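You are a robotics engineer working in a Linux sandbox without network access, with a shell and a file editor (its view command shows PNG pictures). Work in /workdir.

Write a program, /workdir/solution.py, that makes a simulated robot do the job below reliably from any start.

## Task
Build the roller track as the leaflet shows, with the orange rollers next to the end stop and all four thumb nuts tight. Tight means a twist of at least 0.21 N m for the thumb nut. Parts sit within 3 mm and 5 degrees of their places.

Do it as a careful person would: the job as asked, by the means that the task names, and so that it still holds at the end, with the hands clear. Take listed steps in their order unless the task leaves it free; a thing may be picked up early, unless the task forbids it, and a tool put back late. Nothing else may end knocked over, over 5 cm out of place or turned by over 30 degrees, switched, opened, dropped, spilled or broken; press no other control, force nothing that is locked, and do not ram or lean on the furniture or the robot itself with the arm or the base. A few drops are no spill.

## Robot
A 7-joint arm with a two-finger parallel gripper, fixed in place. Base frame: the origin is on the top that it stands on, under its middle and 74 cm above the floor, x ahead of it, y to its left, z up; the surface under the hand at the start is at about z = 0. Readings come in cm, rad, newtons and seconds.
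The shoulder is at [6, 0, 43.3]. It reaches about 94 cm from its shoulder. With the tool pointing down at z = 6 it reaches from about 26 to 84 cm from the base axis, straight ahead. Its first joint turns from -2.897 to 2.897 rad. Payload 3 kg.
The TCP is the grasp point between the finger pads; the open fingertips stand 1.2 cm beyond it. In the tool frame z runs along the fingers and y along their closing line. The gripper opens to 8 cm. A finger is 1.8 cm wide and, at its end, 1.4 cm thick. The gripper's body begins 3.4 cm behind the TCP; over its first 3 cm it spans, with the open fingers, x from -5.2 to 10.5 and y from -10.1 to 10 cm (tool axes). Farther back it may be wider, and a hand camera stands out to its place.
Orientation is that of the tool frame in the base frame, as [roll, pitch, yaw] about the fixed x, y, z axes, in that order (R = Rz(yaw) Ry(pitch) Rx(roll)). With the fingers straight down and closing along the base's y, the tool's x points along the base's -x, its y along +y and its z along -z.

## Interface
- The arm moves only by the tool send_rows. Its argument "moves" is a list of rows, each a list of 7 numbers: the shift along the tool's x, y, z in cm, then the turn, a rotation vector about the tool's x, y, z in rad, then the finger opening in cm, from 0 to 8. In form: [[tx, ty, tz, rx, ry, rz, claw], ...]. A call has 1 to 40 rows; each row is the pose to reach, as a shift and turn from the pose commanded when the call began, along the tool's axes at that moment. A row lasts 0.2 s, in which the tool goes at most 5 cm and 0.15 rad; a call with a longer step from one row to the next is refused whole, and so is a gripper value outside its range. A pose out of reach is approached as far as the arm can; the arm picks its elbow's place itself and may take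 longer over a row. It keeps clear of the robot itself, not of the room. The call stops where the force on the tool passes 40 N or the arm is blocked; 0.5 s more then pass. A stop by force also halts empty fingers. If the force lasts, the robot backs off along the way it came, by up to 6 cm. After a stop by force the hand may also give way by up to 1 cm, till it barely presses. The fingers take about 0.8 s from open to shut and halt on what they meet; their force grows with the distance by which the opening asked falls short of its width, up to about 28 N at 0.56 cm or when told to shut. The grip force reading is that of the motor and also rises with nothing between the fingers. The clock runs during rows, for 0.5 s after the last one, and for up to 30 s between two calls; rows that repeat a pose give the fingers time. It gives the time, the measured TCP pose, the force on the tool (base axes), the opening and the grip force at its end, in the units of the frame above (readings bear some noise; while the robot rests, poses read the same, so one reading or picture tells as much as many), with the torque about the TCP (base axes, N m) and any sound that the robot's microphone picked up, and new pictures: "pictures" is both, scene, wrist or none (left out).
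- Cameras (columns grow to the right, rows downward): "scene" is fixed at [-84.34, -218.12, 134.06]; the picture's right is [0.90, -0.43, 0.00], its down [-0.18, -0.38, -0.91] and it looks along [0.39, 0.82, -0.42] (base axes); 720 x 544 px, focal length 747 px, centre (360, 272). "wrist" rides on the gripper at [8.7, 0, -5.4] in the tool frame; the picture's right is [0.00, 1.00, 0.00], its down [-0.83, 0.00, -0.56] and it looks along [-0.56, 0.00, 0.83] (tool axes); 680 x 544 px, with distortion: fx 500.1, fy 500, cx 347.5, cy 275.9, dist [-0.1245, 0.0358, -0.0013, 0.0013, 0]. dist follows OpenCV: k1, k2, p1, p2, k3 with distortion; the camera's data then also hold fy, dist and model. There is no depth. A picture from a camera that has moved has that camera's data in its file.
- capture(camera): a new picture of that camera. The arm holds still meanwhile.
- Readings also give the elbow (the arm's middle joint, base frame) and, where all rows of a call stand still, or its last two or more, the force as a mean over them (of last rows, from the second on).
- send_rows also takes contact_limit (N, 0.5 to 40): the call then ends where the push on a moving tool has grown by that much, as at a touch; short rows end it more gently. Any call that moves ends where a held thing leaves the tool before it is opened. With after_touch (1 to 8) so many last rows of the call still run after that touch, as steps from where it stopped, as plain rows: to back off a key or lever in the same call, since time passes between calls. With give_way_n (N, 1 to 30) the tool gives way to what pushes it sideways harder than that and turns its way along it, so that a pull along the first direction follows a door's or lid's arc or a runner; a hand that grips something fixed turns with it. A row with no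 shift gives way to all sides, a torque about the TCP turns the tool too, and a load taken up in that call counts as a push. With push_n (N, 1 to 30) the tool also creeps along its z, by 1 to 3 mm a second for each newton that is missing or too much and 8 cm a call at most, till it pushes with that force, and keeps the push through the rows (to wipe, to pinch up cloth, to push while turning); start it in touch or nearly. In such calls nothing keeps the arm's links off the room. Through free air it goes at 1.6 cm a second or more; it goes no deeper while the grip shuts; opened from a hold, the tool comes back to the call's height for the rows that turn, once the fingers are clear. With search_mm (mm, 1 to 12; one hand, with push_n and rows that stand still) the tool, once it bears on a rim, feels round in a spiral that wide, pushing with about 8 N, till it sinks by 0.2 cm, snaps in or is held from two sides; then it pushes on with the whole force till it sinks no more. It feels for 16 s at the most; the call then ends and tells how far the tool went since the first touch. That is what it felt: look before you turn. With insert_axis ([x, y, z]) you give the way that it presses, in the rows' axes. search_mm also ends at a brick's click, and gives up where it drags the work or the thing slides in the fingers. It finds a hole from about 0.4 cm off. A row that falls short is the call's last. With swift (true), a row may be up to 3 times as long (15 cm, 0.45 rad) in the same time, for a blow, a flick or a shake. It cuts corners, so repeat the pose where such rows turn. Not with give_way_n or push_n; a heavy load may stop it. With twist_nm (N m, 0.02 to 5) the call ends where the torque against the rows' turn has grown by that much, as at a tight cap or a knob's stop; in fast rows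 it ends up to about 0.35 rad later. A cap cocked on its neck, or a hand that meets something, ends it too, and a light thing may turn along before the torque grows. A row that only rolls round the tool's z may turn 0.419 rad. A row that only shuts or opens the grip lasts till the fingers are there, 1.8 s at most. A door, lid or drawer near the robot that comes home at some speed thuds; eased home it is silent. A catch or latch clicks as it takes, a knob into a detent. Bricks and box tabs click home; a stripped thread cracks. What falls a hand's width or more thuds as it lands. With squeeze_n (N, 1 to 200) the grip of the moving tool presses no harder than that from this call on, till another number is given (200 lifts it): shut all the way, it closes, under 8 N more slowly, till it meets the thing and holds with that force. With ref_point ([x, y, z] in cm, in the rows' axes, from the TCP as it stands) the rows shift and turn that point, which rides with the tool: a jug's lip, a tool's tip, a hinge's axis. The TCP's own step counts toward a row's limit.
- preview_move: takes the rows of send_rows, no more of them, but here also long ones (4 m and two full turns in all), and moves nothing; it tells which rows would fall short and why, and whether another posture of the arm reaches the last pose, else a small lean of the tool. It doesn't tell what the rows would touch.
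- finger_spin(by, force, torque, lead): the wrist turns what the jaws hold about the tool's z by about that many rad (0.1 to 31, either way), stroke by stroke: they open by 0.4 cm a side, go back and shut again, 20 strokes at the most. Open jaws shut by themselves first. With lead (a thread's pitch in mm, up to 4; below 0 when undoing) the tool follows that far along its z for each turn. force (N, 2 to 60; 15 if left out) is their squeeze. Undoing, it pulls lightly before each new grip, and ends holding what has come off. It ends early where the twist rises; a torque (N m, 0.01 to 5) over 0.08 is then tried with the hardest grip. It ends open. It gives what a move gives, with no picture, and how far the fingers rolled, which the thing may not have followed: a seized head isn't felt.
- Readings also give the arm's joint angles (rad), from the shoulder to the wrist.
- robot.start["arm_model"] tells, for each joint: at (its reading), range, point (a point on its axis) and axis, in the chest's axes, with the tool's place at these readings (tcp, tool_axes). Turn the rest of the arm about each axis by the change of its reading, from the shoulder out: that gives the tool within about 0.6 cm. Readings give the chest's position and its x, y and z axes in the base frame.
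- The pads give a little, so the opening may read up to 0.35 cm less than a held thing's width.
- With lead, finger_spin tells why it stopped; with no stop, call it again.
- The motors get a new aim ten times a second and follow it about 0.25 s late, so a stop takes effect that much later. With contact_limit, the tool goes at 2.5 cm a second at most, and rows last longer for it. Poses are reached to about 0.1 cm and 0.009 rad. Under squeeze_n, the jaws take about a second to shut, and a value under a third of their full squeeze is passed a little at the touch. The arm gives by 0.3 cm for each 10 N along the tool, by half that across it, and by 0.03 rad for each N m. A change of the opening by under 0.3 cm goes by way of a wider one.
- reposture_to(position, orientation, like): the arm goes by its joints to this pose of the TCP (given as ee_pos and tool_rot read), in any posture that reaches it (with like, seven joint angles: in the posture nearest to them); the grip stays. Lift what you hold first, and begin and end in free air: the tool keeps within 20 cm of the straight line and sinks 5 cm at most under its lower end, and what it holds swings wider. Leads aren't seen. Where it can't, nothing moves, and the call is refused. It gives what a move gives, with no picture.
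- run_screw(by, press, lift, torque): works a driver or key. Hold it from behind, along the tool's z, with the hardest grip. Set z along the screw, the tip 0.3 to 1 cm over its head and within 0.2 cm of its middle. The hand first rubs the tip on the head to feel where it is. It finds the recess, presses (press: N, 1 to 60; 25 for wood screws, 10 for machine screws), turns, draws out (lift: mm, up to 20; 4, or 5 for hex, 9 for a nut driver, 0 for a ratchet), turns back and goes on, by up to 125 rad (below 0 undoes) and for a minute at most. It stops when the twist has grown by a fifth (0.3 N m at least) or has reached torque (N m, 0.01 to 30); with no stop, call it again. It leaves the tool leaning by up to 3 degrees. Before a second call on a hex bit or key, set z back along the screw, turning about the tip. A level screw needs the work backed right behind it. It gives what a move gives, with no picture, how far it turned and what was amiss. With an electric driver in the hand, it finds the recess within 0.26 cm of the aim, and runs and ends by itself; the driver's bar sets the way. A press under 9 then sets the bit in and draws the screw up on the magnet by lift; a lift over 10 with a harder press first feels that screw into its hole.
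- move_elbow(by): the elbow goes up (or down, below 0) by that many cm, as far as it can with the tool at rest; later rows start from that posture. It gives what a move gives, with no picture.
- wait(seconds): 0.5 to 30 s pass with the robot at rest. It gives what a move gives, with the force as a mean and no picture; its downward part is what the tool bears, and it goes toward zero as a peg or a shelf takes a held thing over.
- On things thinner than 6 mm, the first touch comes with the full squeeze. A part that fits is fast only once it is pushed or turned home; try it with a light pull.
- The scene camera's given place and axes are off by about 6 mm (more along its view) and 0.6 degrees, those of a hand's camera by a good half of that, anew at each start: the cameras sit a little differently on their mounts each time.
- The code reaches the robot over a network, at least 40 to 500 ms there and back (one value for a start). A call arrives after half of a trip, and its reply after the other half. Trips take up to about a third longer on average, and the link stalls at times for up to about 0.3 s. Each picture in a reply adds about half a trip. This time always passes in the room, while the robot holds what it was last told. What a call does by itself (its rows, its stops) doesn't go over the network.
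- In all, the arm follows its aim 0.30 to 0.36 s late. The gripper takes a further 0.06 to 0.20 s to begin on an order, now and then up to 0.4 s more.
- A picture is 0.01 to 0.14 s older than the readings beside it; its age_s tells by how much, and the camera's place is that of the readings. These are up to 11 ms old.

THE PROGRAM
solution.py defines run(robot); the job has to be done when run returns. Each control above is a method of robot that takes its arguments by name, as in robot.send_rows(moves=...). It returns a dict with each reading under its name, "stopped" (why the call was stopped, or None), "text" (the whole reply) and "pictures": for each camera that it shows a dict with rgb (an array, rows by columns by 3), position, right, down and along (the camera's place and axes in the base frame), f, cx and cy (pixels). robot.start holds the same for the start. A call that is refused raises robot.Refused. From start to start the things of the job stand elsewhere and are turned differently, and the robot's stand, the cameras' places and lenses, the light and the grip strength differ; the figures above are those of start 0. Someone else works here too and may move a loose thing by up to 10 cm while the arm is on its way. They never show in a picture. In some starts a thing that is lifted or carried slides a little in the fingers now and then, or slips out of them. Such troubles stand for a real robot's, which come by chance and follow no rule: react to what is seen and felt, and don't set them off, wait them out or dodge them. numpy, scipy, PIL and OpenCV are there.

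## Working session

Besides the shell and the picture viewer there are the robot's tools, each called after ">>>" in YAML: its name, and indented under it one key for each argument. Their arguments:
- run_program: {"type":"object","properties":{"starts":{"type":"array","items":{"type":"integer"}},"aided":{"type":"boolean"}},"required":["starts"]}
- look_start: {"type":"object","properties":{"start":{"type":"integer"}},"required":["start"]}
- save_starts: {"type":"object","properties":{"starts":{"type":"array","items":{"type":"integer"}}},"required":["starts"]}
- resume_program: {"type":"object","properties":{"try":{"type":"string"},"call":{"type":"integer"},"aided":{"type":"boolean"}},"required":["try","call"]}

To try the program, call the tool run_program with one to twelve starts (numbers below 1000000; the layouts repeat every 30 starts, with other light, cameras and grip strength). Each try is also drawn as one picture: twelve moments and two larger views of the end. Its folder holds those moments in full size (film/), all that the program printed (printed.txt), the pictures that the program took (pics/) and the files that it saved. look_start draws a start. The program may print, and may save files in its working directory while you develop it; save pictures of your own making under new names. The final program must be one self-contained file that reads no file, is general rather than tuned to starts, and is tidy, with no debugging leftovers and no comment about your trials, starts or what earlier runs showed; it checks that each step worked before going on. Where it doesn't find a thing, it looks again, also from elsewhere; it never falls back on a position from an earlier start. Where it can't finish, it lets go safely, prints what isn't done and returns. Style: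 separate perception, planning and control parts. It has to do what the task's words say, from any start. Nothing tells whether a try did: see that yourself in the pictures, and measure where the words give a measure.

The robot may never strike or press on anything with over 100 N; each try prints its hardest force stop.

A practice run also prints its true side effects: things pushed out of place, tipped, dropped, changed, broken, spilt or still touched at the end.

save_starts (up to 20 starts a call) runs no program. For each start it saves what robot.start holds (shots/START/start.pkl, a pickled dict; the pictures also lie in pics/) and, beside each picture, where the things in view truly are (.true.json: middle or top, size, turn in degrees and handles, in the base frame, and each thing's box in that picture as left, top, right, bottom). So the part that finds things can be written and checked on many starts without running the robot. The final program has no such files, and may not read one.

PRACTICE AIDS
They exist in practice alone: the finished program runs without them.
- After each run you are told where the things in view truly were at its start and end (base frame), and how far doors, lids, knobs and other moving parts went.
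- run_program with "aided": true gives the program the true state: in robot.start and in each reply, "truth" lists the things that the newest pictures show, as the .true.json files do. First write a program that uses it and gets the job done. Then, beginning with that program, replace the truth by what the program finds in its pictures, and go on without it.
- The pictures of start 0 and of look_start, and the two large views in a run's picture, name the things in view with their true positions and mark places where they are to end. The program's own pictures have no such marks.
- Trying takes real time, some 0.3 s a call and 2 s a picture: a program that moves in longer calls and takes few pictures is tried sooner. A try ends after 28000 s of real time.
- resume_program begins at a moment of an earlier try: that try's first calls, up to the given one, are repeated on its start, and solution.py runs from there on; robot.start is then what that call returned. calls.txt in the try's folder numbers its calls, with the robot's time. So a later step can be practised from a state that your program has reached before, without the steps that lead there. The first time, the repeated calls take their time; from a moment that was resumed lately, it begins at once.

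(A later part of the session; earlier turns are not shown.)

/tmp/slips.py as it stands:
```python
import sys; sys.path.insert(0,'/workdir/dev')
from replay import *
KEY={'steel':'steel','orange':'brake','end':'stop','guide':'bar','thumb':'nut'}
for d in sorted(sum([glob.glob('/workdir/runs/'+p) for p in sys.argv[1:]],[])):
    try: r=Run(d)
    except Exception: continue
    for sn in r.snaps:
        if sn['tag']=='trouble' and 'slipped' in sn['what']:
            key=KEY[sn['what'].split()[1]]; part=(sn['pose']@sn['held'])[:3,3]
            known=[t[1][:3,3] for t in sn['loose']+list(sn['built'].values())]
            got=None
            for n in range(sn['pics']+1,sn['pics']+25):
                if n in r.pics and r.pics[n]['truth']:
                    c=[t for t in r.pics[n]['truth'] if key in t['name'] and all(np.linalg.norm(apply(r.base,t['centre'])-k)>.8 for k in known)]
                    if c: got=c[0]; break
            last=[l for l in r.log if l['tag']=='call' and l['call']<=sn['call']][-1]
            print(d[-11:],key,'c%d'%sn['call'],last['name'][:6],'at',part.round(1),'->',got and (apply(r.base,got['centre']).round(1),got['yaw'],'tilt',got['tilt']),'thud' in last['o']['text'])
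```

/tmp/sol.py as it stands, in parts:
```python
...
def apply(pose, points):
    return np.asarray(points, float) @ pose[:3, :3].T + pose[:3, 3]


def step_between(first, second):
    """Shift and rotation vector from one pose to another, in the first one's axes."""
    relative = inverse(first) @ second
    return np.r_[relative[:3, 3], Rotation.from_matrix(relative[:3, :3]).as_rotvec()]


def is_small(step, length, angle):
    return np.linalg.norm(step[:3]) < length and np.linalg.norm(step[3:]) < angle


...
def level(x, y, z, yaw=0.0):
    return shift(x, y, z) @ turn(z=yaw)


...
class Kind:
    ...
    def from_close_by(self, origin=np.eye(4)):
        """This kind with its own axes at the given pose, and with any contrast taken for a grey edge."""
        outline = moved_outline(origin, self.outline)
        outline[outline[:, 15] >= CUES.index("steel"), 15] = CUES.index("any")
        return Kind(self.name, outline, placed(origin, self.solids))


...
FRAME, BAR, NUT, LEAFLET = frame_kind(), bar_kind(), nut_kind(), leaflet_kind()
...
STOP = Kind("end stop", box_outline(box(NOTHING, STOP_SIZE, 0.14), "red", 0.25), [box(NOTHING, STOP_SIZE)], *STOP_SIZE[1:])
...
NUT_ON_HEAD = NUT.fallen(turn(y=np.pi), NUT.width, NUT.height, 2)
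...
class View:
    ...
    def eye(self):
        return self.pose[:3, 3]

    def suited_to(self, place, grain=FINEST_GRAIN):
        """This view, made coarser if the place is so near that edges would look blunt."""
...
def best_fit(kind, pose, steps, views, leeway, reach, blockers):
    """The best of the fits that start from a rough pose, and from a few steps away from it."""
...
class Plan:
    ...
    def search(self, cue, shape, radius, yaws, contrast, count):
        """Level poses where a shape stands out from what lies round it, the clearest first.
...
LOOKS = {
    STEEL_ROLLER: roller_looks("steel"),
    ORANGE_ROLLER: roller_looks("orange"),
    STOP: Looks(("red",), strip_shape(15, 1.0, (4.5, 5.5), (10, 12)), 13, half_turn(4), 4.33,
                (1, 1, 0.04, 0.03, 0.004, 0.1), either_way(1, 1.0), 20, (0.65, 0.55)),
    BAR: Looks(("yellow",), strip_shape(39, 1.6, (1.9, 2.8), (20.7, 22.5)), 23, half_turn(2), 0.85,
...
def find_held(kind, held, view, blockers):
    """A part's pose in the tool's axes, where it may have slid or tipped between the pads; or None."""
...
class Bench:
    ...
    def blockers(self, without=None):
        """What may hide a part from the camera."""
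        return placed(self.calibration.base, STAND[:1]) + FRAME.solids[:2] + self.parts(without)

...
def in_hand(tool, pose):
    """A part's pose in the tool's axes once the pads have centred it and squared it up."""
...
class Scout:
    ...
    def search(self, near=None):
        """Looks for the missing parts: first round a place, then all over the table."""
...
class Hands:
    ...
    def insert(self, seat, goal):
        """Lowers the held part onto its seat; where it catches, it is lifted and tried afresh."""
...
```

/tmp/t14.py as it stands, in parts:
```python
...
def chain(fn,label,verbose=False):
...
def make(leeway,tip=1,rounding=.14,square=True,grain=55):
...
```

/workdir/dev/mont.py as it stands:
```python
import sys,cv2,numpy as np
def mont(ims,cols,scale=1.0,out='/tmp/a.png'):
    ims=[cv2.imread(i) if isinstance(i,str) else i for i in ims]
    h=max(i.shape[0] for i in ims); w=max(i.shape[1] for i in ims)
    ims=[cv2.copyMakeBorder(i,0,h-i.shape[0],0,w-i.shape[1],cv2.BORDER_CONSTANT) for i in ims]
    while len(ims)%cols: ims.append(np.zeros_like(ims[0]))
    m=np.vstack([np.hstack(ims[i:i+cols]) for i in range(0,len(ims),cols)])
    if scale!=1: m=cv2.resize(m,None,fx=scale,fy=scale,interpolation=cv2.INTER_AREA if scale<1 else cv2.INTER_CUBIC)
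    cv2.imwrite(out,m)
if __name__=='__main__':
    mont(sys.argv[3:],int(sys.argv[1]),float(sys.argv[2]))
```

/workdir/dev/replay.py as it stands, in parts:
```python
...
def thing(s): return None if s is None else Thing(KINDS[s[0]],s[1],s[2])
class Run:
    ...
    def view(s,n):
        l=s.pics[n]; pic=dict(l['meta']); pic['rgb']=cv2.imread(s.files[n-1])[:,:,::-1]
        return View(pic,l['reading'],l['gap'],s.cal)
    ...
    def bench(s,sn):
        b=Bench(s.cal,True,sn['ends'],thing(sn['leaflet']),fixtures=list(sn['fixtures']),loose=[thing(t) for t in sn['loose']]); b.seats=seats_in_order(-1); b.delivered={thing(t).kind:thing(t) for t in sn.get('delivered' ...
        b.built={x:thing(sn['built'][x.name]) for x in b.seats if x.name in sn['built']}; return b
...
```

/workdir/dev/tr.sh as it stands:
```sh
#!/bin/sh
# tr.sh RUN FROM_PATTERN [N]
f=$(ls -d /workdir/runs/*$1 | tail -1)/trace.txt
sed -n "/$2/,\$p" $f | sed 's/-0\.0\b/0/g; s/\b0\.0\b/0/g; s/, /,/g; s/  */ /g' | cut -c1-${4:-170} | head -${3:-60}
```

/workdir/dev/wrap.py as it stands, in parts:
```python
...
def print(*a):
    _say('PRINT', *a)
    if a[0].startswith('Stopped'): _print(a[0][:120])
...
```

```bash
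cd /workdir; cat > /tmp/s1.py <<'E'
import glob,re
for f in sorted(glob.glob('runs/02[1-5]*/trace.txt')):
    L=open(f).read().split('\n'); on=False; out=[]
    for l in L:
        if 'ADVANCE' in l: on='end stop' in l; g=False
        if not on: continue
        if 'grip True' in l: g=True; out.append('|')
        m=re.search(r'creep (\w+) left \[(.*?)\]',l)
        if m and g: out.append('%.1f'%float(m.group(2).split(',')[2]))
        if 'DROP' in l or 'Slipped' in l: out.append('X')
        if 'PUT BACK' in l: out.append('PB')
    print(f.split('/')[1],' '.join(out))
E
python /tmp/s1.py; cat /tmp/t14.py | head -60; python dev/slips.py '02[1-4]*' | tail -40 | cut -c1-170
```

```text
021_start1 | -0.4
021_start12 | -2.5 -0.2 -2.8 -2.7 -3.4 -3.0 -3.1 -3.3 PB -2.5 | -0.3
021_start13 | -0.3 PB -8.2
021_start20 | -0.3
021_start4 | -2.0 -1.4 -0.3
021_start9 
022_start11 | -0.4
022_start12 | -0.4
022_start13 | PB -0.3 | PB -5.5
022_start2 | PB -3.7
022_start20 | -0.4
022_start28 | -0.3
022_start6 | -0.4
022_start9 | -0.3
024_start0 | -0.4
024_start10 | -0.4
024_start11 | -0.4
024_start14 | -0.3
024_start15 | -0.3
024_start17 | -0.3
024_start2 | -0.3
024_start21 | -0.4
024_start24 | -0.4
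024_start5 | -0.3
024_start7 | -3.0 -0.3
024_start8 
025_start31 | X X | -0.3
025_start32 | X X
025_start35 | X X
025_start37 | X X
025_start38 | X X | -0.3
025_start40 | X X | X | -0.3 | -0.2 | -0.4
025_start41 | X X | -0.4
025_start44 | X X | -2.5 -0.4 -2.9 -2.4 -2.7 -2.6 PB -1.7 -1.6 -1.7 -0.2 | -0.5 -0.3
025_start45 | X PB -0.8 | -0.3
025_start47 | X PB X | X | -1.8 -1.8 -1.8 -1.9 -1.8 -1.8 PB -0.7 | -1.8 -1.8 -1.8 -1.8 -1.8 -1.8 PB -0.6 | -1.9 -1.9 -1.9 -1.9 -1.9 -1.9 PB -0.6
025_start51 | X X | -0.3
025_start54 | X X
import sys; sys.path.insert(0,'/tmp')
from t13 import *
def chain(fn,label,verbose=False):
    E=[];none=0; last=(None,None); h=None
    for name,n,pic,rd,gap,cal,before,bl,p,tilt in S:
        v=View(pic,rd,gap,Calibration(*cal))
        if not(last[0]==name and n-last[1]<=1): h=before
        last=(name,n); g=fn(h,v,bl)
        if g is None: none+=1; continue
        h=g; P=v.tool@h; e=P[:3,:3].T@(P[:3,3]-p); t=np.degrees(np.arccos(abs(P[2,2])))-min(tilt,180-tilt)
        E.append([*e,t])
        if verbose and (np.abs(e).max()>.22 or abs(t)>2): print(name,n,np.round(E[-1],2),tilt)
    E=np.abs(E); print(label,len(E),'none',none,'med',np.median(E,0).round(2),'p90',np.percentile(E,90,axis=0).round(2),'max',E.max(0).round(2),flush=True)
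def make(leeway,tip=1,rounding=.14,square=True,grain=55):
    o=box_outline(box(NOTHING,STOP_SIZE,rounding),'red',.25)
    short=np.abs(o[:,4])>.9
    K=Kind('s',np.vstack([o]+[o[short]]*(tip-1)),STOP.solids,.6,7.5)
    def fn(held,view,blockers):
        shape, focus = K.from_close_by(held), apply(view.tool, [4, 0, 0])
        coarse, fine = view.suited_to(focus), view.suited_to(focus, grain)
        slides = itertools.product(np.arange(-0.5, 4.35, 0.5),(0, -0.08, 0.08, -0.18, 0.18))
        best, best_score = None, 0.62
        for z, pitch in sorted(slides, key=lambda slide: np.abs(slide) @ (1, 8)):
            rough = fit(shape, view.tool @ shift(0, 0, z) @ turn(0, pitch, 0), [coarse], leeway, 10, blockers)
            if rough.support > 0.6:
                found = fit(shape, rough.pose, [fine], leeway, 5, blockers)
                score = found.support - 0.04 * np.abs(step_between(view.tool, found.pose)) @ (1, 1, 1, 8, 8, 8)
                if score > best_score: best, best_score = inverse(view.tool) @ found.pose @ held, score
            if best_score > 0.78: break
        if best is not None and square: best=in_hand(np.eye(4),best)
        return best
    return fn
if __name__=='__main__':
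    chain(lambda b,v,bl: find_held(STOP,b,v,bl),'now')
    chain(make((.3,.03,.3,0,.05,.003),tip=8),'tip8')
    chain(make((.3,.1,.3,.015,.05,.01),tip=8),'tip8 lateral')
    chain(make((.03,.1,.3,.015,.05,.01),tip=8),'tip8 lateral x.03')
    chain(make((0,.1,.3,.015,.05,.01),tip=8),'tip8 lateral x0',True)
    chain(make((0,.1,.3,.015,.05,.01),tip=1),'tip1 lateral x0')
bar 2
20 p110 h16 (-20,-5,0.7) d0 t0 =guid1.00 | 4 p89 h4 (-20,-13,0.7) d0 t0 =guid1.00
brake 4
4 p65 h10 (0,44,2.2) d3 t139 =oran0.88 | 2 p55 h8 (0,41,2.1) d0 t21 =oran0.86 | 28 p60 h7 (1,41,2.3) d0 t27 =oran0.83 | 9 p60 h8 (0,41,2.3) d0 t27 =oran0.91
nut 4
9 p19 h8 (-5,22,0.7) d10 t0 =thum0.91 | 10 p99 h10 (-13,37,0.6) d10 t0 =thum0.99 | 10 p167 h4 (-14,41,0.6) d0 t0 =thum0.94 | 2 p99 h9 (-24,31,0.6) d0 t0 =thum0.95
steel 5
13 p40 h8 (1,-38,2.2) d0 t9 =stee0.84 | 13 p48 h9 (1,-29,2.2) d6 t135 =stee0.79 | 13 p55 h7 (1,-29,2.2) d0 t99 =stee0.85 | 20 p55 h4 (0,-38,2.2) d0 t9 =stee0.83 | 2 p42 h
```

```bash
cd /workdir; cat /tmp/t13.py | head -30; cat > /tmp/t15.py <<'E'
import sys; sys.path.insert(0,'/tmp')
from t14 import *
chain(lambda b,v,bl: find_held(STOP,b,v,bl),'now')
def sq(b,v,bl):
    r=find_held(STOP,b,v,bl); return None if r is None else in_hand(np.eye(4),r)
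chain(sq,'square')
chain(make((.3,.03,.3,0,.05,.003),tip=8),'tip8')
chain(make((.3,.03,.3,0,.05,.003),tip=4),'tip4')
chain(make((.3,.1,.3,.015,.05,.01),tip=4),'tip4 lateral')
E
time python /tmp/t15.py
```

```text
import sys; sys.path.insert(0,'/workdir/dev')
from replay import *
import sol
if not os.path.exists('/tmp/stopset.pkl'):
    S=[]
    for d in sorted(glob.glob('/workdir/runs/02[1-5]_*')):
        try: R=Run(d)
        except Exception: continue
        first=None
        for sn in R.snaps:
            if sn['tag']=='advance': first=None
            if sn['tag']!='held' or sn['kind']!='end stop' or sn['pics']+1 not in R.pics: continue
            n=sn['pics']+1; T=[t for t in R.pics[n]['truth'] or [] if 'stop' in t['name']]
            if not T: continue
            l=R.pics[n]; pic=dict(l['meta']); pic['rgb']=cv2.imread(R.files[n-1])[:,:,::-1]
            S.append((d[-11:],n,pic,l['reading'],l['gap'],R.snaps[-1]['cal'],sn['before'],R.bench(sn).blockers(),apply(R.base,T[0]['centre'])+[0,0,.1],T[0]['tilt']))
    pickle.dump(S,open('/tmp/stopset.pkl','wb'))
S=pickle.load(open('/tmp/stopset.pkl','rb'))
def test(fn,label,verbose=False):
    E=[];none=0
    for name,n,pic,rd,gap,cal,before,bl,p,tilt in S:
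        v=View(pic,rd,gap,Calibration(*cal)); h=fn(before,v,bl)
        if h is None: none+=1; continue
        P=v.tool@h; e=P[:3,:3].T@(P[:3,3]-p); t=np.degrees(np.arccos(abs(P[2,2])))-min(tilt,180-tilt)
        E.append([*e,t])
        if verbose and (np.abs(e).max()>.22 or abs(t)>2): print(name,n,np.round(E[-1],2))
    E=np.abs(E); print(label,len(E),'none',none,'med',np.median(E,0).round(2),'p90',np.percentile(E,90,axis=0).round(2),'max',E.max(0).round(2),flush=True)
if __name__=='__main__': test(lambda b,v,bl: find_held(STOP,b,v,bl),'now',True)
now 142 none 0 med [0.04 0.03 0.1  0.48] p90 [0.18 0.1  0.3  3.29] max [0.54 0.17 0.74 6.07]
square 142 none 0 med [0.05 0.03 0.11 0.47] p90 [0.21 0.05 0.49 2.27] max [0.53 0.08 0.92 5.9 ]
tip8 141 none 1 med [0.05 0.03 0.1  0.44] p90 [0.17 0.05 0.49 1.3 ] max [0.88 0.08 1.18 8.62]
tip4 142 none 0 med [0.05 0.03 0.1  0.4 ] p90 [0.16 0.05 0.45 1.3 ] max [0.86 0.08 1.21 6.83]
tip4 lateral 142 none 0 med [0.04 0.03 0.12 0.46] p90 [0.17 0.05 0.36 2.51] max [0.35 0.08 1.58 8.25]
real	1m58.631s
user	1m58.970s
sys	0m0.192s
```

```bash
cd /workdir; cat > /tmp/t15.py <<'E'
import sys; sys.path.insert(0,'/tmp')
from t14 import *
def db(l,a,f=lambda b,v,bl: find_held(STOP,b,v,bl)):
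    def fn(b,v,bl):
        r=f(b,v,bl)
        if r is None: return None
        return b if is_small(step_between(b,r),l,a) else in_hand(np.eye(4),r)
    return fn
chain(db(.45,.06),'db .45 .06',True)
chain(db(.6,.05,make((.3,.03,.3,0,.05,.003),tip=4)),'tip4 db .6 .05',True)
E
time python /tmp/t15.py
```

```text
021_start12 74 [ 0.3   0.04 -0.51 -6.14] 19
021_start12 75 [ 0.34  0.02 -0.55 -5.83] 18
021_start12 76 [ 0.27  0.01 -0.56  0.2 ] 3
021_start12 77 [ 0.23  0.06 -0.56  1.93] 2
021_start12 82 [ 0.17 -0.02 -0.3   4.83] 6
021_start12 83 [ 0.23  0.01 -0.35  4.44] 6
021_start12 85 [ 0.19  0.06 -0.35  4.36] 8
024_start24 69 [ 0.03 -0.02  0.22  0.15] 0
025_start37 19 [-0.01 -0.04  0.36  0.93] 0
025_start44 26 [ 0.11  0.02 -0.52 -2.51] 4
025_start44 27 [ 0.08 -0.05 -0.54 -0.91] 3
025_start44 28 [-0.1   0.    0.26 -0.76] 3
025_start44 29 [-0.14 -0.02  0.23 -0.51] 3
025_start44 30 [-0.01  0.05 -0.33 -4.11] 5
025_start44 31 [ 0.03  0.01 -0.29 -3.33] 4
025_start44 32 [ 0.05 -0.01 -0.39 -3.74] 5
025_start44 33 [-0.03 -0.04 -0.39 -2.28] 4
025_start44 34 [ 0.01 -0.02 -0.4  -0.61] 4
025_start44 35 [ 0.12 -0.02 -0.41 -3.38] 4
025_start44 36 [ 0.06  0.02 -0.44 -1.92] 3
025_start44 37 [ 0.15  0.02 -0.35 -0.24] 2
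025_start44 38 [ 0.08 -0.03 -0.39  1.98] 1
025_start44 39 [ 0.15 -0.01 -0.4   1.98] 1
025_start44 40 [ 0.07  0.02 -0.4   1.97] 1
025_start44 41 [ 0.12 -0.05 -0.38  2.1 ] 1
025_start44 42 [ 0.05  0.01 -0.4   2.42] 1
025_start44 43 [ 0.11  0.03 -0.42  2.31] 1
025_start44 44 [-0.15  0.03  0.55  0.17] 1
025_start44 52 [-0.12 -0.02  0.46  0.91] 2
025_start44 53 [-0.04 -0.02  0.51  0.57] 2
025_start45 19 [ 0.27  0.04  0.49 -0.15] 4
025_start45 20 [ 0.23 -0.    0.47  0.63] 0
db .45 .06 142 none 0 med [0.06 0.03 0.06 0.35] p90 [0.19 0.05 0.4  1.98] max [0.34 0.08 0.56 6.14]
021_start12 74 [ 0.3   0.04 -0.51 -6.14] 19
021_start12 75 [ 0.34  0.02 -0.55 -5.83] 18
021_start12 76 [ 0.27  0.01 -0.56  0.2 ] 3
021_start12 77 [ 0.23  0.06 -0.56  1.93] 2
021_start12 78 [ 0.26  0.05 -0.51  5.7 ] 0
021_start12 80 [-0.67 -0.02  0.92 -8.79] 9
021_start12 81 [-0.71 -0.05  0.97 -7.69] 8
021_start12 82 [-0.71 -0.02  0.98 -3.35] 6
021_start12 83 [-0.65  0.01  0.94 -2.94] 6
021_start12 84 [-0.69 -0.02  0.98 -8.92] 9
021_start12 85 [-0.68  0.06  0.93 -7.05] 8
024_start24 69 [ 0.03 -0.02  0.22  0.15] 0
025_start44 32 [-0.09 -0.01 -0.03 -2.29] 5
025_start44 34 [-0.13 -0.02 -0.03 -3.31] 4
025_start44 36 [-0.23  0.02  0.52  0.29] 3
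025_start44 37 [-0.12  0.02  0.6   0.48] 2
025_start44 38 [-0.2  -0.03  0.57  0.42] 1
025_start44 39 [-0.13 -0.01  0.55  0.42] 1
025_start44 40 [-0.21  0.02  0.56  0.39] 1
025_start44 41 [-0.16 -0.05  0.57  0.32] 1
025_start44 42 [-0.23  0.01  0.55 -0.24] 1
025_start44 43 [-0.17  0.03  0.54 -0.13] 1
025_start44 44 [-0.16  0.03  0.57 -0.07] 1
025_start44 52 [-0.22 -0.02  0.02  0.51] 2
025_start45 19 [ 0.24  0.04  0.68 -1.07] 4
025_start45 20 [ 0.45 -0.    0.13  2.87] 0
tip4 db .6 .05 142 none 0 med [0.07 0.03 0.06 0.33] p90 [0.23 0.05 0.55 1.05] max [0.71 0.08 0.98 8.92]
real	1m9.602s
user	1m9.712s
sys	0m0.223s
```

```bash
cd /workdir; for s in 32 37 54; do echo == $s; sh dev/tr.sh 025_start$s 'DROP' 60 150 | grep -v "steer\|REFUSED\|swing off" | sed '/guide bar on/,$d' | head -32; done
```

```text
== 32
[ 150 c61] DROP
[ 153 c62] !! move Slipped the end stop slipped out of the fingers
[ 153 c62] let go at [-10.1,-30.8,12.56]
[ 157 c64] search ['end stop'] [-10.21,-30.93,18.6]
[ 318 c131] add end sto [-9.33,-33.64,2.2] y-1.57 s0.94 tilt [0,-0.84] err [0.07,-0.01,0.02] TILT 58
[ 318 c131] INSPECT []
[ 318 c131] ADVANCE end stop in its slot
[ 318 c131] !! _advance Trouble the hand cannot get at any end stop
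[ 318 c131] let go at [-11.86,51.15,22.0]
[ 318 c131] ADVANCE end stop in its slot
[ 318 c131] !! _advance Trouble the hand cannot get at any end stop
[ 318 c131] let go at [-11.86,51.15,22.0]
[ 318 c131] ADVANCE end stop in its slot
[ 318 c131] !! _advance Trouble the hand cannot get at any end stop
[ 318 c131] let go at [-11.86,51.15,22.0]
[ 318 c131] ADVANCE end stop in its slot
[ 318 c131] !! _advance Trouble the hand cannot get at any end stop
[ 318 c131] let go at [-11.86,51.15,22.0]
[ 318 c131] ADVANCE end stop in its slot
[ 318 c131] !! _advance Trouble the hand cannot get at any end stop
[ 318 c131] let go at [-11.86,51.15,22.0]
[ 318 c131] ADVANCE end stop in its slot
[ 318 c131] !! _advance Trouble the hand cannot get at any end stop
[ 318 c131] let go at [-11.86,51.15,22.0]
[ 318 c131] GIVE UP end stop in its slot
== 37
[ 113 c51] DROP
[ 117 c52] !! move Slipped the end stop slipped out of the fingers
[ 117 c52] let go at [-9.94,-31.88,9.68]
[ 120 c54] search ['end stop'] [-9.99,-31.82,15.69]
[ 128 c61] add flat st [-10.33,-33.86,3.25] y1.25 s0.91 tilt [0.07,0] err [0.09,-0.05,0.04] TILT 81
[ 128 c61] INSPECT []
[ 128 c61] ADVANCE end stop in its slot
[ 128 c61] drag flat st [-10.33,-33.86,3.25] y1.25 s0.91 tilt [0.07,0] [-10.36,-33.96,4.74] [-4.5,-15.0,0]
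[ 150 c64] again True p23 d [-0.88,-0.03,-0.04,0,0] s0.66 err [-0.15,-0.89,-0.06] TILT 81
[ 150 c64] !! drag Trouble the end stop has moved
[ 150 c64] let go at [-10.92,-35.42,8.65]
[ 154 c66] ADVANCE end stop in its slot
[ 154 c66] drag flat st [-10.57,-34.71,3.14] y1.25 s0.91 tilt [0.07,0] [-9.35,-31.02,4.93] [-4.5,-15.0,0]
[ 156 c69] again True p24 d [0.32,0.04,-0.04,0,0] s0.67 err [-0.08,-0.58,-0.08] TILT 81
[ 160 c71] creep True left [0,0.11,-0.79] F [0,1.3,0.6] T [-0.02,0.02,0.01]
[ 164 c74] press True [0.9,1.1,8.1]
[ 176 c76] creep False left [0,-0.04,0.17] F [-0.7,-0.4,0.3] T [0.03,0.03,-0.01]
[ 177 c77] search ['end stop'] [-15.01,-49.39,3.13]
[ 198 c90] add flat st [-11.58,-38.75,2.86] y1.25 s0.98 tilt [0.16,0] err [0.04,0.06,0.16] TILT 90
[ 198 c90] ADVANCE end stop in its slot
[ 198 c90] drag flat st [-11.58,-38.75,2.86] y1.25 s0.98 tilt [0.16,0] [-12.89,-42.72,3.71] [-6.0,-9.0,0]
[ 221 c93] again True p28 d [0.06,0.04,-0.04,0,0] s1.00 err [0.03,0.14,0.13] TILT 90
[ 228 c98] creep False left [0.01,0.11,-0.15] F [-0.2,0.5,3.9] T [0.08,0.01,-0.01]
[ 228 c98] !! drag Lost the end stop is not where it was
[ 228 c98] let go at [-13.12,-43.24,-0.83]
[ 232 c100] search ['end stop'] [-11.6,-38.67,2.83]
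[ 242 c107] add flat st [-12.09,-38.97,2.59] y1.27 s0.98 tilt [0.25,0] err [0.03,-0.06,0.18] TILT 95
[ 242 c107] ADVANCE end stop in its slot
[ 242 c107] drag flat st [-12.09,-38.97,2.59] y1.27 s0.98 tilt [0.25,0] [-11.06,-35.63,5.05] [-2.0,-9.0,0]
[ 263 c110] again True p32 d [-0.03,0.13,-0.01,0,0] s0.94 err [-0.11,-0.05,0.16] TILT 95
[ 269 c113] creep True left [-0.03,0.01,-0.38] F [0,-1.0,1.2] T [0,0,-0.02]
[ 272 c116] press True [-1.6,1.3,8.3]
== 54
[ 132 c54] DROP
[ 135 c55] !! move Slipped the end stop slipped out of the fingers
[ 135 c55] let go at [-11.49,-31.39,9.59]
[ 139 c57] search ['end stop'] [-11.46,-31.32,15.66]
[ 152 c66] add flat st [-11.17,-33.26,2.62] y-1.57 s0.94 err [0.02,-0.03,0.02] TILT 84
[ 152 c66] INSPECT []
[ 152 c66] ADVANCE end stop in its slot
[ 152 c66] drag flat st [-11.17,-33.26,2.62] y-1.57 s0.94 [-11.17,-40.77,4.31] [-1.0,-15.0,0]
[ 179 c72] again True p23 d [0.09,0.03,0.02,0,0] s0.70 err [0.05,-0.12,0.04] TILT 84
[ 186 c77] creep True left [-0.04,-0.24,-0.66] F [-0.4,0.1,0.4] T [0.05,-0.02,0.01]
[ 190 c80] press True [-2.5,1.9,8.8]
[ 202 c82] creep False left [-0.03,-0.02,0.15] F [0,0.9,0.3] T [0.03,0.03,-0.02]
[ 203 c83] search ['end stop'] [-12.15,-48.35,2.64]
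[ 230 c98] add flat st [-11.74,-34.74,2.76] y-1.43 s0.98 err [0.05,-0.01,0.16] TILT 86
[ 230 c98] ADVANCE end stop in its slot
[ 230 c98] drag flat st [-11.74,-34.74,2.76] y-1.43 s0.98 [-11.89,-34.73,4.55] [0,-15.0,0]
[ 251 c101] again True p27 d [0.01,0.08,-0.04,0,0] s0.82 err [0.14,-0.01,0.12] TILT 86
[ 258 c105] creep True left [-0.33,-0.16,-0.42] F [-0.3,0.6,1.2] T [-0.02,-0.02,0]
[ 261 c107] press True [-0.8,0.7,8.1]
[ 273 c109] creep False left [0.04,0.01,0.02] F [0.5,0.5,1.3] T [0.01,0.01,-0.04]
[ 274 c110] search ['end stop'] [-11.66,-49.74,2.72]
[ 297 c125] add flat st [-11.93,-41.59,0.22] y-1.47 s0.70 err [-0.13,0.34,-1.48] TILT 110
[ 297 c125] ADVANCE end stop in its slot
[ 297 c125] drag flat st [-11.93,-41.59,0.22] y-1.47 s0.70 [-11.93,-41.59,1.72] [0,-6.0,0]
[ 309 c130] again False p31 d [0,0,0,0,0] s0.46 err [-0.13,0.34,-1.48] TILT 110
[ 309 c130] !! drag Lost the end stop is not where it was
[ 309 c130] let go at [-12.08,-39.92,8.75]
[ 313 c132] search ['end stop'] [-11.93,-41.59,0.22]
[ 361 c152] add flat st [-11.92,-41.94,1.85] y-1.46 s0.81 err [-0.12,-0.01,0.15] TILT 110
[ 361 c152] ADVANCE end stop in its slot
[ 361 c152] drag flat st [-11.92,-41.94,1.85] y-1.46 s0.81 [-11.92,-41.97,3.35] [0,-3.0,0]
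[ 394 c158] again False p41 d [0,0,0,0,0] s0.37 err [-0.12,-0.01,0.15] TILT 110
```

```bash
cd /workdir; cat dev/ed.py; head -20 dev/data.py; cat > /tmp/n1.py <<'E'
import sys; sys.path.insert(0,'/workdir/dev')
from replay import *
for d in sorted(glob.glob('/workdir/runs/025_*')):
    try: R=Run(d)
    except Exception: continue
    for sn in R.snaps:
        if sn['tag']!='again' or 'nut' not in sn['thing'][0] or sn['pics']+1 not in R.pics: continue
        n=sn['pics']+1; t=thing(sn['thing']); T=[(apply(R.base,x['centre']),x['tilt']) for x in R.pics[n]['truth'] or [] if 'nut' in x['name']]
        if not T: continue
        p,tilt=min(T,key=lambda x:np.linalg.norm(x[0]-t.place)); v=R.view(n).suited_to(t.place); b=R.bench(sn)
        bl=b.blockers(min(b.loose,key=lambda x:np.linalg.norm(x.place-t.place)))
        s=[best_fit(k.from_close_by(),level(*t.place),[],[v],LOOKS[k].leeway,8,bl).support for k in (NUT,NUT_ON_HEAD)]
        if tilt>4 or s[0]-s[1]<.15: print(d[-7:],n,sn['thing'][0],'tilt',tilt,np.round(s,2),np.round(t.place-p,2))
E
python /tmp/n1.py
```

```text
def sub(f,a,b,n=1):
    import glob
    f=glob.glob('/workdir/src/'+f+'*')[0] if not f.startswith(('dev','/')) else f
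    s=open(f).read(); assert a in s,(f,a); open(f,'w').write(s.replace(a,b,n))
import sys,pickle,glob,os,time
import numpy as np
np.set_printoptions(precision=2,suppress=True,linewidth=170)
src=''.join(open(f).read() for f in sorted(glob.glob('/workdir/src/*.py')))
open('/tmp/sol.py','w').write(src); sys.path.insert(0,'/tmp'); sys.path.insert(0,'/workdir/dev')
from sol import *
from mont import mont
RUNS=sorted(glob.glob('/workdir/runs/01[45]_start*'),key=lambda r:int(r.split('start')[1]))
def pose_of(o):
    P=shift(*o['ee_pos']); P[:3,:3]=Rotation.from_euler('xyz',o['tool_rot']).as_matrix(); return P
def load(run):
    D=pickle.load(open(run+'/log.pkl','rb')); cal=Calibration()
    V={l['name']:View(l['pic'],pose_of(l['o']),8.0,cal) for l in D['log']}
    T={}
    for l in D['log']:
        for t in l['truth']: T[(t['name'],tuple(np.round(np.array(t['centre'])/2)))]=t
    U=[]
    for t in T.values():
        if not any(u['name']==t['name'] and np.linalg.norm(np.array(u['centre'])-t['centre'])<0.5 for u in U): U.append(t)
    return V,cal,D['F'],U,D['start']
start41 115 head nut tilt 42 [0.19 0.56] [ 0.55 -0.17 -0.18]
start44 128 thumb nut tilt 0 [0.95 0.83] [-0.03  0.04  0.13]
start45 160 thumb nut tilt 0 [0.92 0.78] [-0.    0.05  0.09]
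start51 108 thumb nut tilt 180 [0.62 0.78] [0.05 0.03 0.09]
start51 117 thumb nut tilt 180 [0.71 1.  ] [0.08 0.04 0.09]
start51 123 thumb nut tilt 180 [0.65 1.  ] [0.04 0.01 0.08]
start51 133 thumb nut tilt 180 [0.65 1.  ] [ 0.08 -0.01  0.09]
start51 134 thumb nut tilt 180 [0. 0.] [-0.67 -5.    0.09]
start51 138 thumb nut tilt 180 [0.71 1.  ] [ 0.06 -0.03  0.09]
start51 148 thumb nut tilt 180 [0.67 1.  ] [ 0.07 -0.01  0.09]
start54 147 thumb nut tilt 0 [0.85 0.75] [-0.02  0.02  0.15]
start54 163 thumb nut tilt 0 [1. 1.] [0.05 0.03 0.16]
start54 171 thumb nut tilt 0 [1. 1.] [0.04 0.02 0.15]
```

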